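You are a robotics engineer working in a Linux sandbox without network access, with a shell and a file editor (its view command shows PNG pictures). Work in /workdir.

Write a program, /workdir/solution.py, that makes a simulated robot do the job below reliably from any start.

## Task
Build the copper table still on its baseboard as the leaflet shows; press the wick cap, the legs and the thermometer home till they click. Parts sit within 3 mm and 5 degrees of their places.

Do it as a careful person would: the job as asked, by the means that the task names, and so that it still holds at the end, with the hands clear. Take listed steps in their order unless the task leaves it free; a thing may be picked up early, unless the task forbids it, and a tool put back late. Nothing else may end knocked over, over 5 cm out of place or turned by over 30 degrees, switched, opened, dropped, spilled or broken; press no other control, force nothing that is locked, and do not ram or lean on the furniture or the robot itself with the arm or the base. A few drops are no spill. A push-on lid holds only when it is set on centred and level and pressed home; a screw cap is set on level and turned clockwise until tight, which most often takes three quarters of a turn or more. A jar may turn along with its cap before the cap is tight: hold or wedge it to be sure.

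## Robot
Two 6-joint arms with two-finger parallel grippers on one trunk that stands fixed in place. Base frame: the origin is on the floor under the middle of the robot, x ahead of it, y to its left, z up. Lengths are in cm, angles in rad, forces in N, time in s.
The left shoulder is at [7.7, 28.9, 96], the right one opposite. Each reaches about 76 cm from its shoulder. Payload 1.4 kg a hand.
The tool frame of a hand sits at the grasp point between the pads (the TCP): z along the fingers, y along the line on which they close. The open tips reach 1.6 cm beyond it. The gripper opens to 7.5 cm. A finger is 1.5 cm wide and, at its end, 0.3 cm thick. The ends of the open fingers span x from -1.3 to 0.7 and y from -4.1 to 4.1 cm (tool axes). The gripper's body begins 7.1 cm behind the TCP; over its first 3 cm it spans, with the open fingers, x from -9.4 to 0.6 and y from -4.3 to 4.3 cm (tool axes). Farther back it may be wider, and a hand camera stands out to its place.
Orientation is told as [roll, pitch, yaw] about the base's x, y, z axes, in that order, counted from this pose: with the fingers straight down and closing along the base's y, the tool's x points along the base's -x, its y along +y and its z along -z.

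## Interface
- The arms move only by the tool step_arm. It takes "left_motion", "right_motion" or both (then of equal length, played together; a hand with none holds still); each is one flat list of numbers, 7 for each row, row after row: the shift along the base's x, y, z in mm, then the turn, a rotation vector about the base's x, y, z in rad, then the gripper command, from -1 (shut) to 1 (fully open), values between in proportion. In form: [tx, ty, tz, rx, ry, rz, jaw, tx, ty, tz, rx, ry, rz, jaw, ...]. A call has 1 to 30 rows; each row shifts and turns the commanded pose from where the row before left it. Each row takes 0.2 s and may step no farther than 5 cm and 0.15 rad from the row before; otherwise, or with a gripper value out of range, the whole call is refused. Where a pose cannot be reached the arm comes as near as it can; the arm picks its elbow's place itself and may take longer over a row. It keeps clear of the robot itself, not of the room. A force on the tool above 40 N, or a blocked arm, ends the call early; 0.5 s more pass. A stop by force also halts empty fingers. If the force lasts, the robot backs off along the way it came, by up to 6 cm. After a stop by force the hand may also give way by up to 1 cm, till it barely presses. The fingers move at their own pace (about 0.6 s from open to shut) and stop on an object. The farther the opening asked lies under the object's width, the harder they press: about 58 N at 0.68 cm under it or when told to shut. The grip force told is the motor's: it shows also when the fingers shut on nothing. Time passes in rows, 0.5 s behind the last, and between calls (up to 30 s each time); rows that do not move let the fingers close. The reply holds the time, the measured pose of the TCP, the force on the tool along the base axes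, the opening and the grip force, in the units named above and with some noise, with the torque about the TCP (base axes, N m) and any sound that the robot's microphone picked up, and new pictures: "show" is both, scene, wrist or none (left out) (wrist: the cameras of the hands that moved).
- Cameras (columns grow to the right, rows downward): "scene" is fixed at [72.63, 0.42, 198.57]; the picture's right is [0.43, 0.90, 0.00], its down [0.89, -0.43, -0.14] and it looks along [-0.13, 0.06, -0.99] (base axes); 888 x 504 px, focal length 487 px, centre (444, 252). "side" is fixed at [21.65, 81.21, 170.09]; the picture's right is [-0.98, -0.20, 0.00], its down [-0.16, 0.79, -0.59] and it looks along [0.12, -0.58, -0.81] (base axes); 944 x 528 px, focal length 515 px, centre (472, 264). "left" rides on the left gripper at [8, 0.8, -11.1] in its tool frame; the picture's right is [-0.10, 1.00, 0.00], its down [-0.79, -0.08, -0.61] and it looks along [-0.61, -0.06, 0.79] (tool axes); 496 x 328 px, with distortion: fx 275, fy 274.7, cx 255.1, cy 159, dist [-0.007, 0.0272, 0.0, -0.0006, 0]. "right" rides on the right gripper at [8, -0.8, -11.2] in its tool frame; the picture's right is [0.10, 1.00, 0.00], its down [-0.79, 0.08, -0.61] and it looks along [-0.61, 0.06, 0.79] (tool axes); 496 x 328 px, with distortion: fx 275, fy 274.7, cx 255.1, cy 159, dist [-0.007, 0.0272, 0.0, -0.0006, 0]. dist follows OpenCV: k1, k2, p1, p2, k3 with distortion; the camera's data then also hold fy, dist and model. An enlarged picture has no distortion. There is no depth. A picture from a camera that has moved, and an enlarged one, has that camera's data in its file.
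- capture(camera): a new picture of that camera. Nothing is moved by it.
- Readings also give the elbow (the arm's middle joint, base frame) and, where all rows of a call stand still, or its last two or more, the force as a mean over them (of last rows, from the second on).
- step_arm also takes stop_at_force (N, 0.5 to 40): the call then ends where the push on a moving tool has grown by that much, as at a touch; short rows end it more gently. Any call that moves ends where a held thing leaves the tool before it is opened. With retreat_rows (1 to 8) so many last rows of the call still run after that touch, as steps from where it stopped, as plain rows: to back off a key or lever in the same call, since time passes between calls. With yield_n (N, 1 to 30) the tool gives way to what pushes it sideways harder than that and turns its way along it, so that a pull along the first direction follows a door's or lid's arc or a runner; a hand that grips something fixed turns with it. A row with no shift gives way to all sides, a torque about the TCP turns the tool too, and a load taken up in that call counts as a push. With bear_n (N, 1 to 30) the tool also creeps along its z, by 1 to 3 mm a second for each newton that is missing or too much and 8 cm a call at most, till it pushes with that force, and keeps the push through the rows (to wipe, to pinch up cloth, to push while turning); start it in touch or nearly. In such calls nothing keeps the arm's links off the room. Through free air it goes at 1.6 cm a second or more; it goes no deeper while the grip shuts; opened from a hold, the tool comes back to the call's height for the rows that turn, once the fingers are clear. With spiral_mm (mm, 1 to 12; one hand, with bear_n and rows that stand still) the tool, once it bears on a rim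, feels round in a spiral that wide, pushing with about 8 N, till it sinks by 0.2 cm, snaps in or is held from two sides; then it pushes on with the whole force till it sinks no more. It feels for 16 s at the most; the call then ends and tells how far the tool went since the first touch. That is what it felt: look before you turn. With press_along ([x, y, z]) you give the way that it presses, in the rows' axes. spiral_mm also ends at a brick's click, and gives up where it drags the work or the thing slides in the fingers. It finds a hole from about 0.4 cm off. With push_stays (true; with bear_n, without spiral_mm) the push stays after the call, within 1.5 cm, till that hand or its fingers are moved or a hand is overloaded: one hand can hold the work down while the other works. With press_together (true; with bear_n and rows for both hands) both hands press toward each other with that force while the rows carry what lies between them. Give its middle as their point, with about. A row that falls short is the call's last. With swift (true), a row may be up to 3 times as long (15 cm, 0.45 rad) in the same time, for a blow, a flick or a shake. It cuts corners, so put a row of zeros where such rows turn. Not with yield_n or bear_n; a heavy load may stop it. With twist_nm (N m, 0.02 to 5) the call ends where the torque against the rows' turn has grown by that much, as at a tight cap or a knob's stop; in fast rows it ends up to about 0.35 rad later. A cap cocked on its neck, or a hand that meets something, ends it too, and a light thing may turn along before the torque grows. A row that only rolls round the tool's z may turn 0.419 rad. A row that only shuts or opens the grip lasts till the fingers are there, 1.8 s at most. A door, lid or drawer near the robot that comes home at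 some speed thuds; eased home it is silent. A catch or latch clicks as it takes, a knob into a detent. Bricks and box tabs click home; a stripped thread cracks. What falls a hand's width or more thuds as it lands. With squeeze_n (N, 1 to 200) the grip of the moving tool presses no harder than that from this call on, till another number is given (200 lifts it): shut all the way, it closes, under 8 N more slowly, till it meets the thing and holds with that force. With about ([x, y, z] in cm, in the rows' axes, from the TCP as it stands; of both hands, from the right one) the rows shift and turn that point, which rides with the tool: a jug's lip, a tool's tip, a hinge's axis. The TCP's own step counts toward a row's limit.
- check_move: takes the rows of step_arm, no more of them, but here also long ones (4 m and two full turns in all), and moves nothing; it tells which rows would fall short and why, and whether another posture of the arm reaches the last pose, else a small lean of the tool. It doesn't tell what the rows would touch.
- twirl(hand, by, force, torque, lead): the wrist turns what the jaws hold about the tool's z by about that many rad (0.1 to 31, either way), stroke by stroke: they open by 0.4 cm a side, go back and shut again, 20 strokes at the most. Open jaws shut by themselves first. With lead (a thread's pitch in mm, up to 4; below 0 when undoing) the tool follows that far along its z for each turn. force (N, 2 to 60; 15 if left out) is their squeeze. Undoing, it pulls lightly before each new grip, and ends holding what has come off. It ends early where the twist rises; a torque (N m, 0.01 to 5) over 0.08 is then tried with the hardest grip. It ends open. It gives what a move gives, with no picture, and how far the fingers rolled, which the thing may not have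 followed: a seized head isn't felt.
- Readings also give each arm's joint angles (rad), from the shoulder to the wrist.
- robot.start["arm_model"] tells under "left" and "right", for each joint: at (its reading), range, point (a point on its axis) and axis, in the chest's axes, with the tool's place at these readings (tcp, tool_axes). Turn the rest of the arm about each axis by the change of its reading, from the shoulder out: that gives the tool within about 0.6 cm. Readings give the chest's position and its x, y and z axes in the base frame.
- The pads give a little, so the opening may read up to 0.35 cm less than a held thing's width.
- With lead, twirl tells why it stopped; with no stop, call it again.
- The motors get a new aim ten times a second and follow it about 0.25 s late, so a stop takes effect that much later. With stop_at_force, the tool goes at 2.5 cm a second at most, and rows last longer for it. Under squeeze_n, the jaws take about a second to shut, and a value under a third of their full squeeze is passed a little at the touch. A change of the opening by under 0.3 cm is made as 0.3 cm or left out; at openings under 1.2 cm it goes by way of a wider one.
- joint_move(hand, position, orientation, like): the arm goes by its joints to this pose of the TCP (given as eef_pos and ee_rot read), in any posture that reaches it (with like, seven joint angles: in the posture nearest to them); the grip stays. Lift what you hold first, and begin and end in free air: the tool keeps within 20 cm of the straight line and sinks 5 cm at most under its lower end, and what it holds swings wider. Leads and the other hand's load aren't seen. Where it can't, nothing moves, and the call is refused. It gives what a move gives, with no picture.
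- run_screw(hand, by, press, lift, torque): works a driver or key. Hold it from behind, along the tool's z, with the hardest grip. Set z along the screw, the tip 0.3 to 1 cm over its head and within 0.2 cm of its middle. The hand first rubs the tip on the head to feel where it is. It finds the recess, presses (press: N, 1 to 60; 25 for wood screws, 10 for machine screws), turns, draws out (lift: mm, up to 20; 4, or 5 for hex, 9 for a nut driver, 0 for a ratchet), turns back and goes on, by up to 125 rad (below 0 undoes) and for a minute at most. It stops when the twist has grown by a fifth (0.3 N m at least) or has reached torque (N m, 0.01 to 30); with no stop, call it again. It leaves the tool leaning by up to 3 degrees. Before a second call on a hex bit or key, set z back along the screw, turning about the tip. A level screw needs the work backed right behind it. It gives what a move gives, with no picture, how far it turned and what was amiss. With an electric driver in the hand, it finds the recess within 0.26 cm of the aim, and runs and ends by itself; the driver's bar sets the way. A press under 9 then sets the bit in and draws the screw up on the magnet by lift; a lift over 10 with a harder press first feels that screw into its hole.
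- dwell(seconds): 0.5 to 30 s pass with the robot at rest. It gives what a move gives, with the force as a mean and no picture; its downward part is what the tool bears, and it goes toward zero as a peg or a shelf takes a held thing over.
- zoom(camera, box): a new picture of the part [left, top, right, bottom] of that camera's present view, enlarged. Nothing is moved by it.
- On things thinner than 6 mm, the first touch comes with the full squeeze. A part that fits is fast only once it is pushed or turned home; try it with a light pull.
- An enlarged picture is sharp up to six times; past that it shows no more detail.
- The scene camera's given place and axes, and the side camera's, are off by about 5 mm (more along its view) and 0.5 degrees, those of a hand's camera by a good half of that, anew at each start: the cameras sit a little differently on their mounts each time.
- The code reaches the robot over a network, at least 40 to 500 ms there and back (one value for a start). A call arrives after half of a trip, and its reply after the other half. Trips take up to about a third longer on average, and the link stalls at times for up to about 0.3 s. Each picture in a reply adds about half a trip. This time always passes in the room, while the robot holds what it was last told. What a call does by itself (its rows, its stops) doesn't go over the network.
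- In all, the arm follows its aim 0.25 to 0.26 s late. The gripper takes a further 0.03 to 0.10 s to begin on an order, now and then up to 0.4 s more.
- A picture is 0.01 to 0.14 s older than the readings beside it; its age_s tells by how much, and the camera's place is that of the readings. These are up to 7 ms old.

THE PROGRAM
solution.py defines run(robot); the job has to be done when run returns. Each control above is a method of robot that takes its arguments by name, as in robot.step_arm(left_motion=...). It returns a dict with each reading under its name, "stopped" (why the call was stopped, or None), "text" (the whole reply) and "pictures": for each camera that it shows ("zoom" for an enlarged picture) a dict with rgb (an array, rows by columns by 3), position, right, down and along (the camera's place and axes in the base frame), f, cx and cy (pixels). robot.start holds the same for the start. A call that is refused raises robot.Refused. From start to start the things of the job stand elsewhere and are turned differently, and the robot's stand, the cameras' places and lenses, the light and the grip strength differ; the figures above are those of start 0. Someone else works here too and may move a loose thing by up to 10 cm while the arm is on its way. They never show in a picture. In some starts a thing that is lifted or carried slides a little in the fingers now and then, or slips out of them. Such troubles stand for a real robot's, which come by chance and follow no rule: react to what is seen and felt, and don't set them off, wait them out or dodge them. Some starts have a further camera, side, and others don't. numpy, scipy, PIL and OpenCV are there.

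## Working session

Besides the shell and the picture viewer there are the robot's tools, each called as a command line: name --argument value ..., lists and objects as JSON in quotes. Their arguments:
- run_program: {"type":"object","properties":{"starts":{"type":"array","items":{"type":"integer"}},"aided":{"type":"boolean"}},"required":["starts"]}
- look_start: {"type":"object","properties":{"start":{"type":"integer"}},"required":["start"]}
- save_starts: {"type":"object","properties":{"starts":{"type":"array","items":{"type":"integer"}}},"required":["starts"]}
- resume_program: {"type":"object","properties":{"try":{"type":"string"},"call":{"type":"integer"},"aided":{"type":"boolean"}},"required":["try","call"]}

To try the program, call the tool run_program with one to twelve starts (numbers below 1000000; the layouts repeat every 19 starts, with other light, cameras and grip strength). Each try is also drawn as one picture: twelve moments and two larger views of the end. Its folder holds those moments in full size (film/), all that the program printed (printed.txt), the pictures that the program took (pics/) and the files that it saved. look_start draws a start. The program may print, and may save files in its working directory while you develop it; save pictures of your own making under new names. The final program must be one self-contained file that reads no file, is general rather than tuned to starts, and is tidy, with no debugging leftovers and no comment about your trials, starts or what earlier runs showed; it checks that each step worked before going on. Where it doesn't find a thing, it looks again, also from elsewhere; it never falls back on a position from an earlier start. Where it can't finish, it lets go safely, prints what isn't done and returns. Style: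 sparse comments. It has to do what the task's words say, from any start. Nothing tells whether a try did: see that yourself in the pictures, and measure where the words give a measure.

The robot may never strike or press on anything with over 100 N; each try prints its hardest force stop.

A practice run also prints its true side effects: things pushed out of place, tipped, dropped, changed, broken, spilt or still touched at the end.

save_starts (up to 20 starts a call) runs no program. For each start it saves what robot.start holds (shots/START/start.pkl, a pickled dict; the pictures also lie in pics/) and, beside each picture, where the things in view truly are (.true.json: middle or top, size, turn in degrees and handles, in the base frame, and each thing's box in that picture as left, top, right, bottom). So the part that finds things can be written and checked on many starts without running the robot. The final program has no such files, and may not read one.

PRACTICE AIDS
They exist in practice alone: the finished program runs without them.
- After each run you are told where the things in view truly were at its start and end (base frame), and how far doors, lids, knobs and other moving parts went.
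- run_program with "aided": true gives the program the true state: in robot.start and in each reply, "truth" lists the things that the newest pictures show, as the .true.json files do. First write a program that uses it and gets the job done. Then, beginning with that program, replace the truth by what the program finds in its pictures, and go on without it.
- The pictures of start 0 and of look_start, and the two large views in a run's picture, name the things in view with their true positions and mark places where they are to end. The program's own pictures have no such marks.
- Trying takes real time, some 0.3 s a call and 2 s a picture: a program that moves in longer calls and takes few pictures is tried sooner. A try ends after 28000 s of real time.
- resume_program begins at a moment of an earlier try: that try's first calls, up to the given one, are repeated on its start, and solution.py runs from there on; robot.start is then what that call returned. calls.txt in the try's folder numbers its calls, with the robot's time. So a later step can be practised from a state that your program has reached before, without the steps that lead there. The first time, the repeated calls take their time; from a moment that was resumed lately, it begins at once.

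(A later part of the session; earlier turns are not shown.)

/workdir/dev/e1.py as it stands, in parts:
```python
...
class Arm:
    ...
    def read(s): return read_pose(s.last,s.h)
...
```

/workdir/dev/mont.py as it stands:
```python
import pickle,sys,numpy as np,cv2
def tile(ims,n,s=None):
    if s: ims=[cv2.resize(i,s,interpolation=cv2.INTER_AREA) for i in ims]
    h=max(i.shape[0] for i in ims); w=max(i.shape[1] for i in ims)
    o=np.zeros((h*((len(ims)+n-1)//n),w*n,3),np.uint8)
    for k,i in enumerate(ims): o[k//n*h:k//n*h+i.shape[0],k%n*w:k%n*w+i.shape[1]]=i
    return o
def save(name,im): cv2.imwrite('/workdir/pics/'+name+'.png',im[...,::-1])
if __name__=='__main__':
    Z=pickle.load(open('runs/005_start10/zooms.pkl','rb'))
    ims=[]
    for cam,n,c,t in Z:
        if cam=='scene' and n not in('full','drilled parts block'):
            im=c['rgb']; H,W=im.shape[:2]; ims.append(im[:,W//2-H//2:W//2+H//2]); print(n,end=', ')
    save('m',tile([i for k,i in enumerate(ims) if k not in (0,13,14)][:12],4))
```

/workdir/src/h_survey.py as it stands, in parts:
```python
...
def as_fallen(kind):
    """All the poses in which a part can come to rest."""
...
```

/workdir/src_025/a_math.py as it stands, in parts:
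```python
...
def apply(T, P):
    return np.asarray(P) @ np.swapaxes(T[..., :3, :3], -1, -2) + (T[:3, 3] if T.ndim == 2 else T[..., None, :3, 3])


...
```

```bash
cd /workdir; cat src/d_view.py src/b_shapes.py; cat dev/x5.py
```

```text
# ---------------------------------------------------------------- pictures

def camera_pose(pic):
    u, _, v = np.linalg.svd(np.c_[pic["right"], pic["down"], pic["along"]])
    return pose(pic["position"], u @ v)


class View:
    """An undistorted picture; T is the camera's pose."""

    def __init__(self, pic, T=None):
        self.T = camera_pose(pic) if T is None else T
        self.rgb, self.f = np.ascontiguousarray(pic["rgb"]), float(pic["f"])
        self.c = np.array([pic["cx"], pic["cy"]]) - 0.5
        self.size = np.array(self.rgb.shape[1::-1])
        if pic.get("dist") is not None:
            K = np.array([[self.f, 0, self.c[0]], [0, self.f, self.c[1]], [0, 0, 1]])
            lens = K * [[1, 1, 1], [1, pic.get("fy", self.f) / self.f, 1], [1, 1, 1]]
            maps = cv2.initUndistortRectifyMap(lens, np.array(pic["dist"], float), None, K, tuple(self.size), cv2.CV_32F)
            self.rgb = cv2.remap(self.rgb, *maps, cv2.INTER_CUBIC, borderMode=cv2.BORDER_REPLICATE)
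        self._slopes = None

    @property
    def eye(self):
        return self.T[:3, 3]

    @property
    def slopes(self):
        if self._slopes is None:
            lab = cv2.cvtColor(self.rgb.astype(np.float32) / 255, cv2.COLOR_RGB2Lab)
            light = 45 * np.log(lab[..., 0] + 25)
            img = np.dstack([cv2.GaussianBlur(light, (0, 0), 0.7), 1.5 * cv2.GaussianBlur(lab[..., 1:], (0, 0), 1.1)])
            slopes = [cv2.Sobel(img, cv2.CV_32F, 1 - k, k, scale=0.125) for k in (0, 1)]
            grain = max(0.12, float(np.median(norm(slopes[0][::5, ::5], axis=2))))
            self._slopes = [s / grain for s in slopes]
        return self._slopes

    def project(self, P):
        Q = apply(inv(self.T), P)
        return self.c + self.f * Q[..., :2] / np.maximum(Q[..., 2:], 0.5)

    def rays(self, uv):
        q = (np.asarray(uv, float) - self.c) / self.f
        return np.concatenate([q, np.ones_like(q[..., :1])], -1) @ self.T[:3, :3].T

    def on_plane(self, uv, z):
        d = self.rays(uv)
        return self.eye + d * ((z - self.eye[2]) / np.minimum(d[..., 2:], -0.02))

    def holds(self, uv, margin=3):
        return ((uv > margin) & (uv < self.size - 1 - margin)).all(-1)

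    def outline(self, shape, T, others=(), spacing=5):
        """Visible edge points of a shape, their pixels and their normals in the picture."""
        step = spacing * norm(apply(T, shape.centre) - self.eye) / self.f
        P, D = shape.edges(T, self.eye, step)
        uv = self.project(P)
        keep = self.holds(uv)
        for other, To in others:
            keep[keep] = ~other.hides(To, P[keep], self.eye)
        P, D, uv = P[keep], D[keep], uv[keep]
        return P, uv, unit(self.project(P + 0.01 * D) - uv)[:, ::-1] * [1, -1]

    def edges_near(self, uv, n, reach, most=4):
        """Offsets along the normals at which the picture has an edge, and how clear each is (0 to 1)."""
        s, t = np.arange(-reach - 1, reach + 2.0), n[:, ::-1] * [1, -1]
        at = uv[:, None, None] + s[:, None, None] * n[:, None, None] + np.array([[-2], [0], [2]]) * t[:, None, None]
        grid = at.reshape(len(uv), -1, 2).astype(np.float32)
        gx, gy = (cv2.remap(g, grid, None, cv2.INTER_LINEAR).reshape(*at.shape[:3], 3).mean(2) for g in self.slopes)
        across = norm(gx * n[:, None, :1] + gy * n[:, None, 1:], axis=2)
        along = norm(gx * t[:, None, :1] + gy * t[:, None, 1:], axis=2)
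        a, b, c = across[:, :-2], across[:, 1:-1], across[:, 2:]
        strength = np.where((b > a) & (b >= c), np.maximum(b - 1.5 * along[:, 1:-1] - 0.7, 0), 0)
        offset = s[1:-1] + np.clip(0.5 * (a - c) / np.minimum(a - 2 * b + c, -1e-6), -0.5, 0.5)
        best = np.argsort(-strength, axis=1)[:, :most]
        strength = np.take_along_axis(strength, best, 1)
        return np.take_along_axis(offset, best, 1), strength / (strength + 3)

    def pull(self, P, n, about):
        """Pixels along n that the points move for a shift and for a turn about a point."""
        Q = apply(inv(self.T), P)
        g = self.f / Q[:, 2:] * np.c_[n, -(n * Q[:, :2]).sum(1) / Q[:, 2]] @ self.T[:3, :3].T
        return np.c_[g, np.cross(P - about, g)]

    def around(self, point, radius):
        """The part of the picture that shows the room round a point."""
        uv, half = self.project(point), 1.3 * radius * self.f / norm(point - self.eye) + 10
        lo = np.clip(uv - half, 0, self.size - 24).astype(int)
        hi = np.clip(uv + half, lo + 24, self.size).astype(int)
        cx, cy = self.c + 0.5 - lo
        return View(dict(rgb=self.rgb[lo[1]:hi[1], lo[0]:hi[0]], f=self.f, cx=cx, cy=cy), self.T)

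    def smaller(self, k):
        size = (self.size / k).astype(int)
        rgb = cv2.resize(self.rgb[:int(size[1] * k), :int(size[0] * k)], tuple(size), interpolation=cv2.INTER_AREA)
        cx, cy = (self.c + 0.5) / k
        return View(dict(rgb=rgb, f=self.f / k, cx=cx, cy=cy), self.T)

    def edge_maps(self, pad):
        """For each of 12 directions, how much more of such an edge lies at a pixel than round about."""
        gx, gy = self.slopes
        xx, xy, yy = (cv2.GaussianBlur((a * b).sum(2), (0, 0), 0.8) for a, b in ((gx, gx), (gx, gy), (gy, gy)))
        maps = []
        for a in np.arange(12) * np.pi / 12:
            across = np.maximum(xx * np.cos(a) ** 2 + xy * np.sin(2 * a) + yy * np.sin(a) ** 2, 0).astype(np.float32)
            m = np.maximum(np.sqrt(across) - 1.3 * np.sqrt(np.abs(xx + yy - across)), 0)
            m = cv2.GaussianBlur(m / (m + 3), (0, 0), 0.8)
            maps.append(np.pad(m - 0.7 * cv2.blur(m, (15, 15)), pad))
        return maps


def slide(maps, pad, uv, n, window):
    """The edge score of an outline at every shift of up to `window` pixels."""
    total = np.zeros((2 * window + 1,) * 2, np.float32)
    bins = np.round(heading(n) / (np.pi / 12)).astype(int) % 12
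    for (u, v), b in zip(np.round(uv).astype(int) + pad - window, bins):
        total += maps[b][v:v + 2 * window + 1, u:u + 2 * window + 1]
    return total


def peaks(score, count, apart):
    top = np.flatnonzero(score >= cv2.dilate(score, np.ones((2 * apart + 1,) * 2, np.uint8)))
    top = top[np.argsort(-score.flat[top])[:count]]
    return [(score.flat[i], np.array(np.unravel_index(i, score.shape)[::-1])) for i in top]


def belief(shift, turn, axes=np.eye(3)):
    """An information matrix from the doubts in place (cm) and turn (degrees) along the given axes."""
    axes = np.kron(np.eye(2), axes)
    return axes @ np.diag(np.r_[np.ones(3) * shift, np.ones(3) * turn * DEG] ** -2.0) @ axes.T


class Fit:
    """Moves a group of shapes, rigidly tied to the pose T, onto the edges in the pictures."""

    def __init__(self, views, group, T, prior, others=(), gates=(10, 5, 3), mean=None):
        mean = T if mean is None else mean
        for reach in gates:
            J, offsets, clear = [np.zeros((0, 6))], [np.zeros((0, 4))], [np.zeros((0, 4))]
            placed = [(shape, T @ L) for shape, L in group]
            for view in views:
                for i, (shape, Ts) in enumerate(placed):
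                    P, uv, n = view.outline(shape, Ts, placed[:i] + placed[i + 1:] + list(others))
                    if len(P):
                        o, w = view.edges_near(uv, n, reach + 1)
                        J.append(view.pull(P, n, T[:3, 3])), offsets.append(o), clear.append(w)
            J, offsets, clear = map(np.concatenate, (J, offsets, clear))
            d, away = np.zeros(6), gap(mean, T)
            for sigma in np.geomspace(reach * 0.6, max(0.8, reach * 0.2), 7):
                miss = offsets - (J @ d)[:, None]
                w = clear * np.exp(-0.5 * (miss / sigma) ** 2)
                w /= 0.15 + w.sum(1, keepdims=True)
                trust = 0.15 / max(sigma, 1) ** 2
                self.info = trust * (J.T * w.sum(1)) @ J
                d += 1.3 * np.linalg.solve(self.info + prior, trust * J.T @ (w * miss).sum(1) - prior @ (away + d))
            T = nudged(T, d)
        near = (clear * np.exp(-0.5 * ((offsets - (J @ d)[:, None]) / 1.0) ** 2)).max(1)
        self.T, self.count, self.total = T, len(near), near.sum()
        self.score = self.total / max(self.count, 20)
        self.strain = gap(mean, T) @ prior @ gap(mean, T)


def hunt(view, maps, group, guesses, window, others=()):
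    """Slides each guessed pose over the picture; gives the best as (score, guess, pixel shift)."""
    pad, found = (len(maps[0]) - view.size[1]) // 2, []
    for T in guesses:
        placed = [(shape, T @ L) for shape, L in group]
        lines = [view.outline(*placed[i], placed[:i] + placed[i + 1:] + list(others), 3) for i in range(len(placed))]
        uv, n = (np.concatenate([line[k] for line in lines]) for k in (1, 2))
        if len(uv) > 10:
            score = slide(maps, pad, uv, n, window) / np.sqrt(len(uv))
            found += [(s, T, at - window) for s, at in peaks(score, 3, 2)]
    return sorted(found, key=lambda c: -c[0])


def likeliest(view, group, guesses, others, reach, count):
    """The few guessed poses, unlike each other, that come within `reach` of fitting a picture best."""
    shape, L = group[0]
    pixel = norm(apply(guesses[0] @ L, shape.centre) - view.eye) / view.f
    k = max(1, shape.radius / 35 / pixel)
    small, window, kept = view.smaller(k), int(reach / pixel / k) + 2, []
    for _, T, _ in hunt(small, small.edge_maps(window), group, guesses, window, others):
        if len(kept) < count and all(norm(gap(T, U) * [1, 1, 1, 4, 4, 4]) > 0.7 for U in kept):
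            kept.append(T)
    return kept


def seek(views, group, T, prior, others=(), guesses=None):
    """A fit that may start further off than the edges lie apart."""
    doubt, (shape, L) = np.linalg.inv(prior), group[0]
    centre, starts, small = apply(T @ L, shape.centre), [T], []
    for view in views:
        J = view.pull(np.array([centre, centre]), np.eye(2), T[:3, 3])
        spread = 3 * np.sqrt(np.linalg.eigvalsh(J @ doubt @ J.T)[1])
        k = float(np.clip(min(spread / 15, shape.radius * view.f / norm(centre - view.eye) / 35), 1, 4))
        small.append(view.smaller(k))
        window = int(min(spread / k, 150)) + 2
        for _, guess, shift in hunt(small[-1], small[-1].edge_maps(window), group, guesses or [T], window, others)[:3 if guesses else 2]:
            start = nudged(guess, doubt @ J.T @ np.linalg.solve(J @ doubt @ J.T + np.eye(2), shift * k))
            if guess is not T or norm(shift) > 2.5:
                starts.append(start)
    if len(starts) > 1:
        fits = [Fit(small, group, start, prior, others, (6, 4), T) for start in starts]
        starts = [max(fits, key=lambda fit: fit.total - 0.3 * fit.strain).T]
    return Fit(views, group, starts[0], prior, others, (10, 5, 3), T)

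# ---------------------------------------------------------------- solids: their outlines and what they hide

class Lathe:
    """A turned solid. Its (r, z) profile runs anticlockwise; `skip` lists corners that show no edge."""

    def __init__(self, profile, at=(0, 0), skip=(), lines=(), clear=False, notch=0.0):
        self.rz, self.at = np.array(profile, float), np.array([*at, 0.0])
        self.skip, self.lines, self.clear, self.notch = skip, lines, clear, notch
        self.d = np.roll(self.rz, -1, 0) - self.rz
        self.n = unit(self.d[:, ::-1] * [1, -1])

    def edges(self, eye, step):
        eye = eye - self.at
        rho, side = np.hypot(*eye[:2]), heading(eye)
        P, D = [], []

        def circle(r, z, keep):
            k = max(10, int(6.3 * r / step))
            a = (np.arange(k) + 0.5) * 2 * np.pi / k
            a = a[keep(rho * np.cos(a - side) - r, eye[2] - z) & (np.abs(wrap(a)) >= self.notch)]
            P.append(np.c_[r * np.cos(a), r * np.sin(a), np.full(len(a), z)])
            D.append(np.c_[-np.sin(a), np.cos(a), 0 * a])

        for i, ((r, z), d, n) in enumerate(zip(self.rz, self.d, self.n)):
            m = self.n[i - 1]
            if r > 0 and i not in self.skip:
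                join = np.logical_or if n @ m < 0.75 else np.logical_xor
                circle(r, z, lambda u, w: join(n[0] * u + n[1] * w > 0, m[0] * u + m[1] * w > 0) | self.clear)
            if n[0] > 1e-3 and r + d[0] / 2 > 0:
                c = (r - n[1] * (eye[2] - z) / n[0]) / (rho + 1e-9)
                k = int(norm(d) / step + 0.6)
                if abs(c) < 1 and k:
                    s = self.rz[i] + np.outer((np.arange(k) + 0.5) / k, d)
                    for a in (side + np.arccos(c), side - np.arccos(c)):
                        frame = np.array([[np.cos(a), np.sin(a), 0], EZ])
                        P.append(s @ frame)
                        D.append(np.tile(unit(d) @ frame, (k, 1)))
        for r, z in self.lines:
            circle(r, z, lambda u, w: (u > 0) | self.clear)
        return np.concatenate(P) + self.at, np.concatenate(D)

    def hides(self, P, eye):
        if self.clear:
            return np.zeros(len(P), bool)
        V, far, P = unit(eye - P), norm(eye - P, axis=1)[:, None], P - self.at
        (r, z), (dr, dz) = self.rz.T, self.d.T
        dz = np.where(np.abs(dz) < 1e-3, 1e-3, dz)
        u, w = r + (P[:, 2:] - z) * dr / dz, V[:, 2:] * dr / dz
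        a = (V[:, :2] ** 2).sum(1)[:, None] - w * w
        b = (V[:, :2] * P[:, :2]).sum(1)[:, None] - u * w
        disc = b * b - a * ((P[:, :2] ** 2).sum(1)[:, None] - u * u)
        hit = False
        for sign in (-1, 1):
            t = (sign * np.sqrt(np.abs(disc)) - b) / (a + 1e-12)
            s = (P[:, 2:] + t * V[:, 2:] - z) / dz
            hit = hit | (disc > 1e-9) & (t > 0.04) & (t < far) & (s >= 0) & (s <= 1) & (r + dr / 2 > 0)
        return hit.any(1)

    def surface(self, step):
        out = []
        for p, d, n in zip(self.rz, self.d, self.n):
            k = int(norm(d) / step) + 1
            for r, z in p + np.outer((np.arange(k) + 0.5) / k, d):
                a = np.linspace(0, 2 * np.pi, int(6.3 * r / step) + 3, endpoint=False) + z
                if r > 0:
                    out.append(np.c_[r * np.cos(a), r * np.sin(a), 0 * a + z])
        return np.concatenate(out) + self.at

    def pieces(self):
        a = np.arange(16) * np.pi / 8
        rings = [np.c_[r * np.cos(a), r * np.sin(a), 0 * a + z] + self.at for r, z in self.rz]
        return [np.r_[p, q] for p, q in zip(rings, rings[1:])]


class Tube:
    def __init__(self, path, radius):
        self.p, self.r = np.array(path, float)[:-1], radius
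        self.d = np.diff(path, axis=0)

    def axis(self, step):
        run = np.r_[0, np.cumsum(norm(self.d, axis=1))]
        s = np.arange(step / 2, run[-1], step)
        i = np.searchsorted(run, s) - 1
        D = unit(self.d[i])
        return self.p[i] + D * (s - run[i])[:, None], D

    def edges(self, eye, step):
        P, D = self.axis(step)
        side = np.cross(D, unit(eye - P))
        ok = norm(side, axis=1) > 0.45
        P, D, side = P[ok], D[ok], unit(side[ok]) * self.r
        return np.r_[P + side, P - side], np.r_[D, D]

    def hides(self, P, eye):
        V = unit(eye - P)
        vd, dd = V @ self.d.T, (self.d ** 2).sum(1)
        vw = V @ self.p.T - (V * P).sum(1)[:, None]
        dw = (self.p * self.d).sum(1) - P @ self.d.T
        s = np.clip((vd * vw - dw) / (dd - vd * vd + 1e-9), 0, 1)
        t = vw + s * vd
        ww = (self.p ** 2).sum(1) - 2 * P @ self.p.T + (P ** 2).sum(1)[:, None]
        between = (t > 0) & (t < norm(eye - P, axis=1)[:, None])
        return ((ww + 2 * s * dw + s * s * dd - t * t < (0.93 * self.r) ** 2) & between).any(1)

    def surface(self, step):
        P = self.axis(step)[0]
        return np.concatenate([P + self.r * v for v in AXES])

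    def pieces(self):
        return [np.r_[p + self.r * AXES, p + d + self.r * AXES] for p, d in zip(self.p, self.d)]


class Hull:
    """A convex solid; only the listed pairs of corners count as edges."""

    def __init__(self, corners, pairs=()):
        self.v, self.pairs = np.array(corners, float), pairs
        self.planes = np.unique(ConvexHull(self.v).equations.round(5), axis=0)

    def edges(self, eye, step):
        P, D = [np.zeros((0, 3))], [np.zeros((0, 3))]
        for i, j in self.pairs:
            d = self.v[j] - self.v[i]
            k = int(norm(d) / step) + 1
            P.append(self.v[i] + np.outer((np.arange(k) + 0.5) / k, d))
            D.append(np.tile(unit(d), (k, 1)))
        return np.concatenate(P), np.concatenate(D)

    def hides(self, P, eye):
        rate = (eye - P) @ self.planes[:, :3].T
        t = -(P @ self.planes[:, :3].T + self.planes[:, 3] + 0.01) / np.where(np.abs(rate) < 1e-9, 1e-9, rate)
        return np.where(rate < 0, t, 0).max(1) < np.where(rate >= 0, t, 1).min(1)

    def surface(self, step):
        out = []
        for a, b, c in self.v[ConvexHull(self.v).simplices]:
            u, w = (np.linspace(0, 1, int(max(norm(p - a), norm(b - c)) / step) + 2) for p in (b, c))
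            uw = np.array(list(itertools.product(u, w)))
            out.append(a + uw[uw.sum(1) < 1.001] @ [b - a, c - a])
        return np.concatenate(out)

    def pieces(self):
        return [self.v]


def box(lo, hi, edged=True):
    pairs = [(i, i + b) for i in range(8) for b in (1, 2, 4) if not i & b]
    return Hull(list(itertools.product(*zip(lo, hi))), pairs if edged else ())


def hoop(inner, outer, low, high, at=(0, 0), **more):
    return Lathe([(inner, low), (outer, low), (outer, high), (inner, high)], at, **more)


def thinned(P, step):
    return P[np.unique((P / step).round() @ [1e8, 1e4, 1], return_index=True)[1]]


class Shape:
    def __init__(self, *solids, grain=0.3):
        self.solids = solids
        self.cloud = thinned(np.concatenate([s.surface(grain) for s in solids]), grain)
        self.points = thinned(self.cloud, 2.5 * grain)
        self.centre = (self.cloud.min(0) + self.cloud.max(0)) / 2
        self.radius = norm(self.cloud - self.centre, axis=1).max() + 0.3

    def hides(self, T, P, eye):
        P, eye = apply(inv(T), P), apply(inv(T), eye)
        near = norm(np.cross(self.centre - P, unit(eye - P)), axis=1) < self.radius
        out = np.zeros(len(P), bool)
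        if near.any():
            out[near] = np.any([s.hides(P[near], eye) for s in self.solids], 0)
        return out

    def edges(self, T, eye, step):
        P, D = map(np.concatenate, zip(*(s.edges(apply(inv(T), eye), step) for s in self.solids)))
        P, D = apply(T, P), D @ T[:3, :3].T
        seen = ~self.hides(T, P, eye)
        return P[seen], D[seen]

exec(open('/workdir/dev/lib.py').read()); exec(open('/workdir/dev/hooks.py').read())
_run=run
def run(robot):
    profile()
    try: _run(Spy(robot))
    except Exception: log(traceback.format_exc()); print('CRASH')
    signal.setitimer(signal.ITIMER_PROF,0)
    log('END real %.0f'%(time.time()-T0)); pickle.dump(REC,open('rec.pkl','wb')); pickle.dump(PROF,open('prof.pkl','wb'))
```

```bash
cd /workdir; cat dev/lib.py dev/hooks.py; cat dev/tumble.py dev/replay.py dev/fake.py; cat dev/show.sh; ls dev runs 2>/dev/null | head -150
```

```text
import glob,sys,pickle,json,time
for _f in sorted(glob.glob('/workdir/src/*.py')): exec(compile(open(_f).read(),_f,'exec'))
sys.path.insert(0,'/workdir/dev')
from mont import tile,save
np.set_printoptions(precision=2,suppress=True,linewidth=170)
def draw(view,items,col=(0,255,255),img=None,k=1,others=(),spacing=5):
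    img=cv2.resize(view.rgb,None,fx=k,fy=k,interpolation=cv2.INTER_CUBIC) if img is None else img
    for i,(sh,T) in enumerate(items):
        P,uv,n=view.outline(sh,T,[o for j,o in enumerate(items) if j!=i]+list(others),spacing=spacing)
        for p in uv: cv2.circle(img,tuple((((p+.5)*k-.5)*16).round().astype(int)),10,col,-1,cv2.LINE_AA,4)
    return img
# development wrapper: logging, overlays, checkpoints
import os,types,traceback,resource
LOG=open('log.txt','w'); T0=time.time(); CALLS=[0]; NOW=[0]; REC=[]
def log(*a):
    print('[%d %.0fs]'%(CALLS[0],NOW[0]),*[np.round(x,2) if isinstance(x,(float,np.ndarray,np.floating)) else x for x in a],file=LOG,flush=True)
def g6(d): return np.r_[np.round(d[:3]*10,1),np.round(d[3:]/DEG,1)]
class Spy:
    def __init__(s,robot): s.r=robot; s.start=robot.start; s.Refused=robot.Refused; s.truth={}
    def __getattr__(s,n):
        def f(**k):
            r=getattr(s.r,n)(**k); CALLS[0]+=1; NOW[0]=r.get('t',NOW[0])
            extra=[l for l in r['text'].split('\n') if not l.startswith(('t:','left_','right_','chest','truth','left joints allow','right joints allow','stops so far'))]
            if n=='step_arm':
                if r['stopped'] or extra: log('   step |',' / '.join([r['stopped'] or '']+extra)[:260])
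            elif any('heard' in l for l in extra): log('   heard in',n,extra)
            return r
        return f
_seek=seek; SHOTS=[0]; DRAW=[True]
def seek(views,group,T,prior,others=(),guesses=None):
    f=_seek(views,group,T,prior,others,guesses); who=sys._getframe(1).f_code.co_name
    if who=='refine': return f
    SHOTS[0]+=1; name=[k for k,s in SHAPES.items() if s is group[0][0]][0]
    log('    seek#%d'%SHOTS[0],who,name,'score %.2f n %d strain %.1f'%(f.score,f.count,f.strain),g6(gap(T,f.T)))
    if DRAW[0]:
        os.makedirs('fits',exist_ok=True)
        ims=[draw(v,[(s,f.T@L) for s,L in group],others=others,spacing=7) for v in views]
        cv2.imwrite('fits/%03d.jpg'%SHOTS[0],tile(ims,len(ims))[...,::-1],[1,85])
    return f
def after(cls,name,say):
    old=getattr(cls,name)
    def new(self,*a,**k):
        try: r=old(self,*a,**k)
        except Mishap as e: log('  !!',name,e); raise
        say(self,r,*a,**k); return r
    setattr(cls,name,new)
def _bear(s,r,T,F):
    R=s.link.readings; h=s.name; log('   bear',F,'dev',g6(gap(T@pose(PAD),s.T@pose(PAD))),'F',R[h+'_contact_force'],R[h+'_torque'],'lean %.0f'%np.degrees(np.arccos(np.clip(-T[2,2],-1,1))))
    REC.append(dict(tag='bear',F=F,hand=h,raw=s.motors(),lead=s.lead.copy(),force=R[h+'_contact_force'],torque=R[h+'_torque'],kind=s.load and s.load.kind))
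after(Arm,'bear',_bear); after(Arm,'stroke',lambda s,r,T,F: log('   stroke',F,r,'dev',g6(gap(T@pose(PAD),s.T@pose(PAD)))))
after(Arm,'lower',lambda s,r,depth,step: log('   lower',r,depth,'F',s.link.readings[s.name+'_contact_force']))
after(Arm,'trim',lambda s,r,T,point=PAD: log('   trim',g6(gap(T@pose(point),s.T@pose(point)))))
_send=Arm.send
def send(s,aims,**k):
    a=dict(tag='send',who=sys._getframe(2).f_code.co_name+'/'+sys._getframe(3).f_code.co_name,hand=s.name,raw0=s.motors(),lead0=s.lead.copy(),aims=np.array(aims)); REC.append(a); r=_send(s,aims,**k); a['raw1']=s.motors(); return r
Arm.send=send
after(Job,'measure',lambda s,r,*a: log('   measure',g6(-r)))
after(Job,'enter',lambda s,r,*a: log('  enter',r))
after(Job,'press',lambda s,r,*a: log('  pressed',r))
after(Job,'carry',lambda s,r,arm,g: log('  carried',arm.load.kind,'w',arm.width,'lean %.0f'%np.degrees(np.arccos(-arm.T[2,2]))))
after(Job,'post',lambda s,r,*a: log('  post',r.name))
after(Job,'calibrate',lambda s,r: log('CAL',r,g6(gap(np.eye(4),s.arms[0].stand))[3:],[list(np.round(a.bias/DEG,1)) for a in s.arms][0][:0],*[np.r_[a.bias/DEG] for a in s.arms]))
after(Job,'choose',lambda s,r,p,*a: sys._getframe(2).f_code.co_name=='next_move' and log('  choose',p.kind,'%.2f'%r.cost,*(r.arm and (r.arm.name,'lean %.0f'%np.degrees(np.arccos(np.clip(-r.hold[2,2],-1,1))),'z %.1f'%apply(r.hold,PAD)[2]) or ())))
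after(Job,'detour',lambda s,r,p,*a: log('  detour',p.kind,r[0],r[1].arm and np.r_[r[2][:3,3],r[2][2,2]]))
after(Job,'take',lambda s,r,p,plan: log('  took',p.kind,'w',plan.arm.width,'local',g6(gap(pose(PAD),p.local@plan.hold@pose(PAD)))))
after(Job,'seat',lambda s,r,*a: log('SEATED',g6(r)))
after(Job,'find',lambda s,r,b,cam,sv: log('  find',b.kind,cam.name,type(sv).__name__,'sure' if b.sure else 'UNSURE',b.clarity,b.local is not None and np.r_[b.centre,b.T[2,2]]))
after(Job,'examine',lambda s,r,b,*a: log('  examined',b.kind,b.sure,np.r_[b.centre,b.T[:3,2]]))
after(Job,'glance',lambda s,r: log('  glance',*['%s%s %.2f'%('' if b.sure else '**',b.kind[:4],b.clarity) for b in s.besides()]))
after(Job,'set_down',lambda s,r,*a: log('  set down'))
after(Job,'recover',lambda s,r,*a: log('  recovered',[(a.width,a.load and a.load.kind) for a in s.arms]))
_adv=Job.advance
def advance(s,part,n):
    log('STEP',part.kind,n,'real %.0f cpu %.0f mem %.0f'%(time.time()-T0,time.process_time(),resource.getrusage(0).ru_maxrss/1024)); pickle.dump((CALLS[0],[(b.kind,b.local is not None and b.T,b.parent and s.things.index(b.parent) if isinstance(b.parent,Body) else None,b.sure,b.clarity,b.clicked) for b in s.things],[(a.bias,a.mount,a.stand,a.lead,a.loose,a.jaw) for a in s.arms],[c.drift for c in s.fixed],s.corners,{s.things.index(b):p for b,p in s.sockets.items()},[(c.lens.T,c.lens.f,c.lens.c,c.lens.size) for c in s.fixed+s.arms],[a.given_mount for a in s.arms]),open('state%d.pkl'%CALLS[0],'wb'))
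    try: _adv(s,part,n)
    except Mishap as e: log('MISHAP',e); raise
Job.advance=advance
NAMES={'still baseboard':'baseboard','spirit burner':'burner','wick cap':'cap','stand leg':'leg','stand ring':'ring','copper boiler':'boiler','herb sieve':'sieve','receiving glass':'glass','copper cooler':'cooler','copper coil':'coil','onion head':'head','dial thermometer':'thermometer','ring rest':'rest','drilled parts block':'block','leaflet':'leaflet'}
def from_truth(t):
    k=NAMES[t['name']]; T=pose([*t['centre'][:2],t['foot_top_z'][0]],rot(EZ*t['yaw']*DEG))
    return k,T@pose({'head':[-4.85,0,0],'cooler':[-1.9,0,0],'leaflet':[0,-9.65,0]}.get(k,[0,0,0]))

_respun=respun
def respun(views,part,others):
    T=_respun(views,part,others); log('   respun %.0f'%np.degrees(heading((inv(part.T)@T)[:,0]))); return T
def resumed(robot,path):
    calls,things,arms,drifts,corners,sockets,lenses,mounts=pickle.load(open(path,'rb')); CALLS[0]=calls
    st=dict(robot.dwell(seconds=0.5)); names=['scene','side'][:len(drifts)]+list(HANDS)
    st['pictures']={n:robot.capture(camera=n)['pictures'][n] for n in names}; robot.start=st
    j=Job(robot); j.corners=corners; j.calibrated=bool(sockets); j.sockets={j.things[i]:p for i,p in sockets.items()}
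    for c,d in zip(j.fixed,drifts): c.drift=d
    for a,s,m in zip(j.arms,arms,mounts): a.bias,a.mount,a.stand,a.lead,a.loose,a.jaw=s; a.given_mount=m; a.drift=a.stand
    for b,(k,T,p,sure,cl,ck) in zip(j.things,things): b.local=None if T is False else T; b.sure,b.clarity,b.clicked=sure,cl,ck
    Ts=[b.local for b in j.things]
    for b,T,t in zip(j.things,Ts,things):
        if t[2] is not None: b.parent,b.local=j.things[t[2]],inv(Ts[t[2]])@T
    return j
import signal
PROF=collections.Counter()
def _tick(sig,fr):
    seen=set()
    while fr: seen.add(fr.f_code.co_qualname); fr=fr.f_back
    PROF.update(seen)
def profile():
    try: signal.signal(signal.SIGPROF,_tick); signal.setitimer(signal.ITIMER_PROF,0.1,0.1)
    except Exception as e: log('no profiler',e)
__name__='x'; exec(open('/workdir/dev/fake.py').read())
if sys.argv[1]=='19':
    for k in KIT: print(k,[np.round(np.degrees(np.arccos(np.clip(T[2,2],-1,1)))) for T in as_fallen(k)])
for n in map(int,sys.argv[1:]):
    rng=np.random.default_rng(n); J=world(n); legs=[b for b in J.things if b.kind=='leg']; J.sockets=dict(zip(legs,THIRDS)); out=[]; t=time.time()
    for part in J.parts:
        k=part.kind; goal=J.goal(part); home=part.centre
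        if part not in legs[1:]:
            F=as_fallen(k); F=[T for T in F if T[2,2]<0.95] if k!='ring' else F[:1]
            for _ in range(200):
                T=pose([*(home[:2]+rng.normal(0,5,2)),0])@spin(rng.uniform(0,7))@F[rng.integers(len(F))]
                P=apply(T,part.shape.points)
                if Room(solids(J.besides(part))).tree.query(P)[0].min()>0.5 and within(J.corners,P,-1).all(): break
            part.put(T); s='%s@%d,%d/%d:'%(k[:3],*part.centre[:2],np.degrees(np.arccos(np.clip(T[2,2],-1,1)))); t1=time.time()
            try:
                for i in range(4):
                    plan,place=J.next_move(part); s+='%.1f'%plan.cost
                    if place is None: break
                    s+='>%d>'%np.degrees(np.arccos(np.clip(place[2,2],-1,1))); part.put(place)
                else: s+='LOOP'
            except Mishap: s+='FAIL'
            out.append(s+('(%ds)'%(time.time()-t1) if time.time()-t1>15 else ''))
        part.put(goal,J.named(KIT[k].on))
    print(n,*out,'%.0fs'%(time.time()-t),flush=True)
exec(open('/workdir/dev/armview.py').read())
def served(run,call):
    """a robot whose pictures are those from the given call on"""
    class Rb:
        Refused=Exception; n=call
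        def nxt(s,**k):
            s.n+=1; f=glob.glob('/workdir/runs/%s/pics/%03d_*.png'%(run,s.n))[0]
            return dict(text='',pictures={os.path.basename(f)[:-4].split('_')[1]:picture(f)})
        capture=zoom=nxt
    return Rb()
def mosaic_at(run,call,camera):
    old=camera.link.robot; camera.link.robot=served(run,call); w=camera.whole(); v=camera.mosaic(w); camera.link.robot=old; v.plain=w; return v
def state(run,call):
    j=from_state('runs/%s/state%d.pkl'%(run,call)); st=pickle.load(open('/workdir/runs/%s/state%d.pkl'%(run,call),'rb'))
    j.link.start=dict(pictures={n:picture(f) for n in ('scene','side') for f in glob.glob('/workdir/runs/%s/pics/000_%s.png'%(run,n))})
    j.fixed=[Camera(j.link,n) for n in j.link.start['pictures']]
    for c,d in zip(j.fixed,st[3]): c.drift=d
    for a in j.arms:
        T=forward(a.name,PARK[a.name]); j.link.readings[a.name+'_eef_pos']=T[:3,3]; j.link.readings[a.name+'_ee_rot']=Rotation.from_matrix(T[:3,:3]@DOWN).as_euler('xyz')
    return j
# dry check of planner pieces without the simulator
exec(open('/workdir/dev/mos.py').read()); import os; os.chdir('/tmp'); exec(open('/workdir/dev/hooks.py').read())
class R:
    def __init__(s,n): s.start=pickle.load(open(f'/workdir/shots/{n}/start.pkl','rb'))
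def world(n):
    J=Job(R(3)); pend=list(J.things)
    for k,T in pickle.load(open(f'/workdir/dev/sv_scene{n}.pkl','rb')):
        b=next(b for b in pend if b.kind==k); pend.remove(b); b.put(T); b.sure=True
    J.corners=Survey(stitched(load(n)['scene'])).corners
    return J
if __name__=='__main__':
  for n in map(int,sys.argv[1:]):
    J=world(n); legs=[b for b in J.things if b.kind=='leg']; J.sockets=dict(zip(legs,THIRDS)); out=[]; t=time.time()
    J.shift=lambda p,plan,T:(out.append('EARLY '+p.kind),p.put(T))
    for p in J.parts[1:]: J.prepare(p)
    for k in KIT:
        for part in (legs if k=='leg' else [J.named(k)]):
            goal=J.goal(part); r=J.choose(part,part.T,goal); d=J.detour(part,as_set_down(k)[0],goal) if r.cost>3.5 else None
            out.append('%s %.1f%s%s'%(k[:3],r.cost,r.arm and '/%s%d'%(r.arm.name[0],np.degrees(np.arccos(np.clip(-r.hold[2,2],-1,1)))) or '',d and '(via %.1f)'%d[0] or ''))
            part.put(goal,J.named(KIT[k].on))
    print(n,*out,'%.0fs'%(time.time()-t),flush=True)
def from_state(path):
    calls,things,arms,drifts,corners,sockets,lenses,mounts=pickle.load(open('/workdir/'+path,'rb'))
    j=Job(R(3)); j.corners=corners; j.calibrated=True; j.sockets={j.things[i]:p for i,p in sockets.items()}
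    for a,s,m in zip(j.arms,arms,mounts): a.bias,a.mount,a.stand,a.lead,a.loose,a.jaw=s; a.given_mount=m; a.drift=a.stand
    for b,(k,T,p,sure,cl,ck) in zip(j.things,things): b.local=None if T is False else T; b.sure,b.clarity,b.clicked=sure,cl,ck
    Ts=[b.local for b in j.things]
    for b,T,t in zip(j.things,Ts,things):
        if t[2] is not None: b.parent,b.local=j.things[t[2]],inv(Ts[t[2]])@T
    return j
#!/bin/bash
# show.sh RUN PART [n] : condensed log of a step
awk "/STEP $2 ${3:-}/{f=1} f{print} /SEATED/{if(f)exit}" runs/$1/log.txt | grep -v "trim\|seek\|glance" | sed 's/  */ /g; s/\[ /[/g; s/ \]/]/g' | cut -d']' -f2- | sed 's/ F .*//; s/ measure //; s/real.*//' | cut -c1-90 | tr '\n' ';' | cut -c1-${4:-3000}; echo
dev:
__pycache__
armview.py
bl.py
cal_obs.pkl
cal_sets.pkl
calib16.py
coil-1.pkl
coil1.pkl
coil_fit.py
coilp.pkl
e0.py
e1.py
fake.py
finger_fit.py
hooks.py
j_job_old.py
lib.py
m4.py
mont.py
mos.py
parts_fit.py
plot.py
replay.py
sc.py
sc2.py
sc3.py
sc4.py
scb.pkl
scq.pkl
shapefit.py
show.sh
side.py
sub.py
sv.py
sv_scene19.pkl
sv_scene20.pkl
sv_scene21.pkl
sv_scene22.pkl
sv_scene23.pkl
sv_scene24.pkl
sv_scene25.pkl
sv_scene26.pkl
sv_scene27.pkl
sv_scene28.pkl
sv_scene29.pkl
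sv_scene30.pkl
sv_scene31.pkl
sv_scene32.pkl
sv_scene33.pkl
sv_scene34.pkl
sv_scene35.pkl
sv_scene36.pkl
sv_scene37.pkl
sv_side19.pkl
sv_side23.pkl
sv_side28.pkl
sv_side29.pkl
sv_side33.pkl
t.py
t2.py
th.py
tumble.py
x1.py
x2.py
x3.py
x4.py
x5.py
x6.py

runs:
002_start0
003_start16
004_start16
005_start10
005_start12
005_start3
006_start10
006_start16
006_start2
007_start16
007_start3
008_start0
009_start16
009_start3
010_start16
011_start19
011_start20
011_start21
011_start22
011_start23
011_start24
011_start25
011_start26
011_start27
011_start28
012_start29
012_start30
012_start31
012_start32
012_start33
012_start34
012_start35
012_start36
012_start37
013_start3
014_start11
014_start15
014_start3
014_start7
015_start10
015_start15
015_start16
015_start2
016_start2
016_start3
017_start2
018_start2
019_start40
019_start43
019_start47
019_start53
020_start0
020_start1
021_start40
021_start43
021_start47
021_start53
022_start0
023_start0
023_start1
024_start38
024_start39
024_start41
024_start44
024_start50
024_start51
025_start42
025_start45
025_start46
025_start48
025_start49
025_start52
025_start54
025_start55
026_start0
```

```bash
cd /workdir; cat > /tmp/t1.py <<'E'
exec(open('/workdir/dev/lib.py').read())
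for k in KIT:
    for T in as_fallen(k):
        c=SHAPES[k].cloud
        print(k,'up',T[2,:3],'tilt %.0f'%np.degrees(np.arccos(np.clip(T[2,2],-1,1))),'com h %.2f'%(apply(T,c.mean(0))[2]-TABLE), apply(T,[(0,0,8.7),(2.2,0,8.5),(3.73,0,9.05),(7.2,0,9.2),(10.71,0,7.41),(12.64,0,4.7),(13,0,3.15),(13,0,0),(0,0,0.7)])[:,2]-TABLE if k=='head' else '')
E
python3 /tmp/t1.py; grep -h "slip\|left the tool\|thud" runs/02[45]*/log.txt | cut -c1-200 | head -20
```

```text
burner up [0. 0. 1.] tilt 0 com h 1.40 
burner up [ 0.  0. -1.] tilt 180 com h 2.20 
burner up [-0.21  0.53 -0.82] tilt 145 com h 2.28 
burner up [-0.53  0.85 -0.  ] tilt 90 com h 2.59 
cap up [0. 0. 1.] tilt 0 com h 0.97 
cap up [ 0.16 -0.73 -0.66] tilt 132 com h 1.26 
cap up [ 0.94  0.35 -0.03] tilt 92 com h 1.34 
cap up [0.87 0.04 0.5 ] tilt 60 com h 1.44 
cap up [ 0.  0. -1.] tilt 180 com h 1.63 
leg up [-0.89 -0.46  0.  ] tilt 90 com h 0.49 
ring up [0. 0. 1.] tilt 0 com h 0.15 
ring up [ 0.  0. -1.] tilt 180 com h 0.15 
boiler up [0. 0. 1.] tilt 0 com h 3.68 
boiler up [ 0.06  0.9  -0.43] tilt 116 com h 4.41 
boiler up [0.61 0.73 0.32] tilt 72 com h 4.82 
boiler up [ 0.01 -0.06 -1.  ] tilt 177 com h 5.11 
sieve up [0. 0. 1.] tilt 0 com h 1.75 
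sieve up [-0.9  -0.43  0.1 ] tilt 84 com h 2.37 
sieve up [-0.12 -0.69 -0.72] tilt 136 com h 3.02 
sieve up [ 0.  0. -1.] tilt 180 com h 3.85 
glass up [0.35 0.94 0.  ] tilt 90 com h 1.90 
glass up [0. 0. 1.] tilt 0 com h 1.96 
glass up [ 0.  0. -1.] tilt 180 com h 2.64 
cooler up [-0.21  0.98  0.  ] tilt 90 com h 2.85 
cooler up [-0.31 -0.95  0.01] tilt 89 com h 2.87 
cooler up [0.35 0.94 0.  ] tilt 90 com h 2.93 
cooler up [ 0.38 -0.93  0.  ] tilt 90 com h 2.94 
cooler up [ 0.82 -0.58  0.01] tilt 90 com h 2.98 
coil up [-0.64  0.77 -0.01] tilt 91 com h 2.47 
coil up [-0.83  0.43 -0.37] tilt 112 com h 2.52 
coil up [-0.06 -0.06 -1.  ] tilt 175 com h 4.21 
head up [-0.1  -0.89 -0.44] tilt 116 com h 3.29 [1.3  1.18 0.79 0.39 0.85 1.88 2.53 3.93 4.86]
head up [-0.06  0.89 -0.45] tilt 117 com h 3.30 [1.23 1.19 0.85 0.57 1.15 2.25 2.92 4.33 4.81]
head up [0.03 0.   1.  ] tilt 1 com h 4.06 [8.76 8.62 9.21 9.45 7.75 5.09 3.55 0.4  0.77]
head up [ 0.89 -0.05 -0.46] tilt 117 com h 4.27 [ 1.17  3.22  4.32  7.33 11.27 14.22 15.25 16.69  4.83]
thermometer up [ 0.  0. -1.] tilt 180 com h 1.05 
thermometer up [ 0.81 -0.47  0.34] tilt 70 com h 1.58 
[122 422s]    step | stopped in row 6 (left hand): the held thing left the tool; the commanded pose is now the measured one / stopped in row 6 (left hand): the held thing left the tool; the commanded 
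[122 422s]   !! carry the left arm was stopped: stopped in row 6 (left hand): the held thing left the tool; the commanded pose is now the measured one
[122 422s]   !! seat the left arm was stopped: stopped in row 6 (left hand): the held thing left the tool; the commanded pose is now the measured one
[122 422s] MISHAP the left arm was stopped: stopped in row 6 (left hand): the held thing left the tool; the commanded pose is now the measured one
[121 366s]    step | stopped in row 1 (left hand): the held thing left the tool; the commanded pose is now the measured one / stopped in row 1 (left hand): the held thing left the tool; the commanded 
[616 1168s]    step | stopped in row 4 (left hand): the held thing left the tool; the commanded pose is now the measured one / stopped in row 4 (left hand): the held thing left the tool; the commanded
[616 1168s]   !! take the left arm was stopped: stopped in row 4 (left hand): the held thing left the tool; the commanded pose is now the measured one
[616 1168s] MISHAP the left arm was stopped: stopped in row 4 (left hand): the held thing left the tool; the commanded pose is now the measured one
[334 587s]    step | stopped in row 6 (left hand): the held thing left the tool; the commanded pose is now the measured one / stopped in row 6 (left hand): the held thing left the tool; the commanded 
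[334 587s]   !! carry the left arm was stopped: stopped in row 6 (left hand): the held thing left the tool; the commanded pose is now the measured one
[334 587s]   !! seat the left arm was stopped: stopped in row 6 (left hand): the held thing left the tool; the commanded pose is now the measured one
[334 587s] MISHAP the left arm was stopped: stopped in row 6 (left hand): the held thing left the tool; the commanded pose is now the measured one
[364 624s]    step | stopped in row 5 (left hand): the held thing left the tool; the commanded pose is now the measured one / stopped in row 5 (left hand): the held thing left the tool; the commanded 
[364 624s]   !! carry the left arm was stopped: stopped in row 5 (left hand): the held thing left the tool; the commanded pose is now the measured one
[364 624s]   !! seat the left arm was stopped: stopped in row 5 (left hand): the held thing left the tool; the commanded pose is now the measured one
[364 624s] MISHAP the left arm was stopped: stopped in row 5 (left hand): the held thing left the tool; the commanded pose is now the measured one
```

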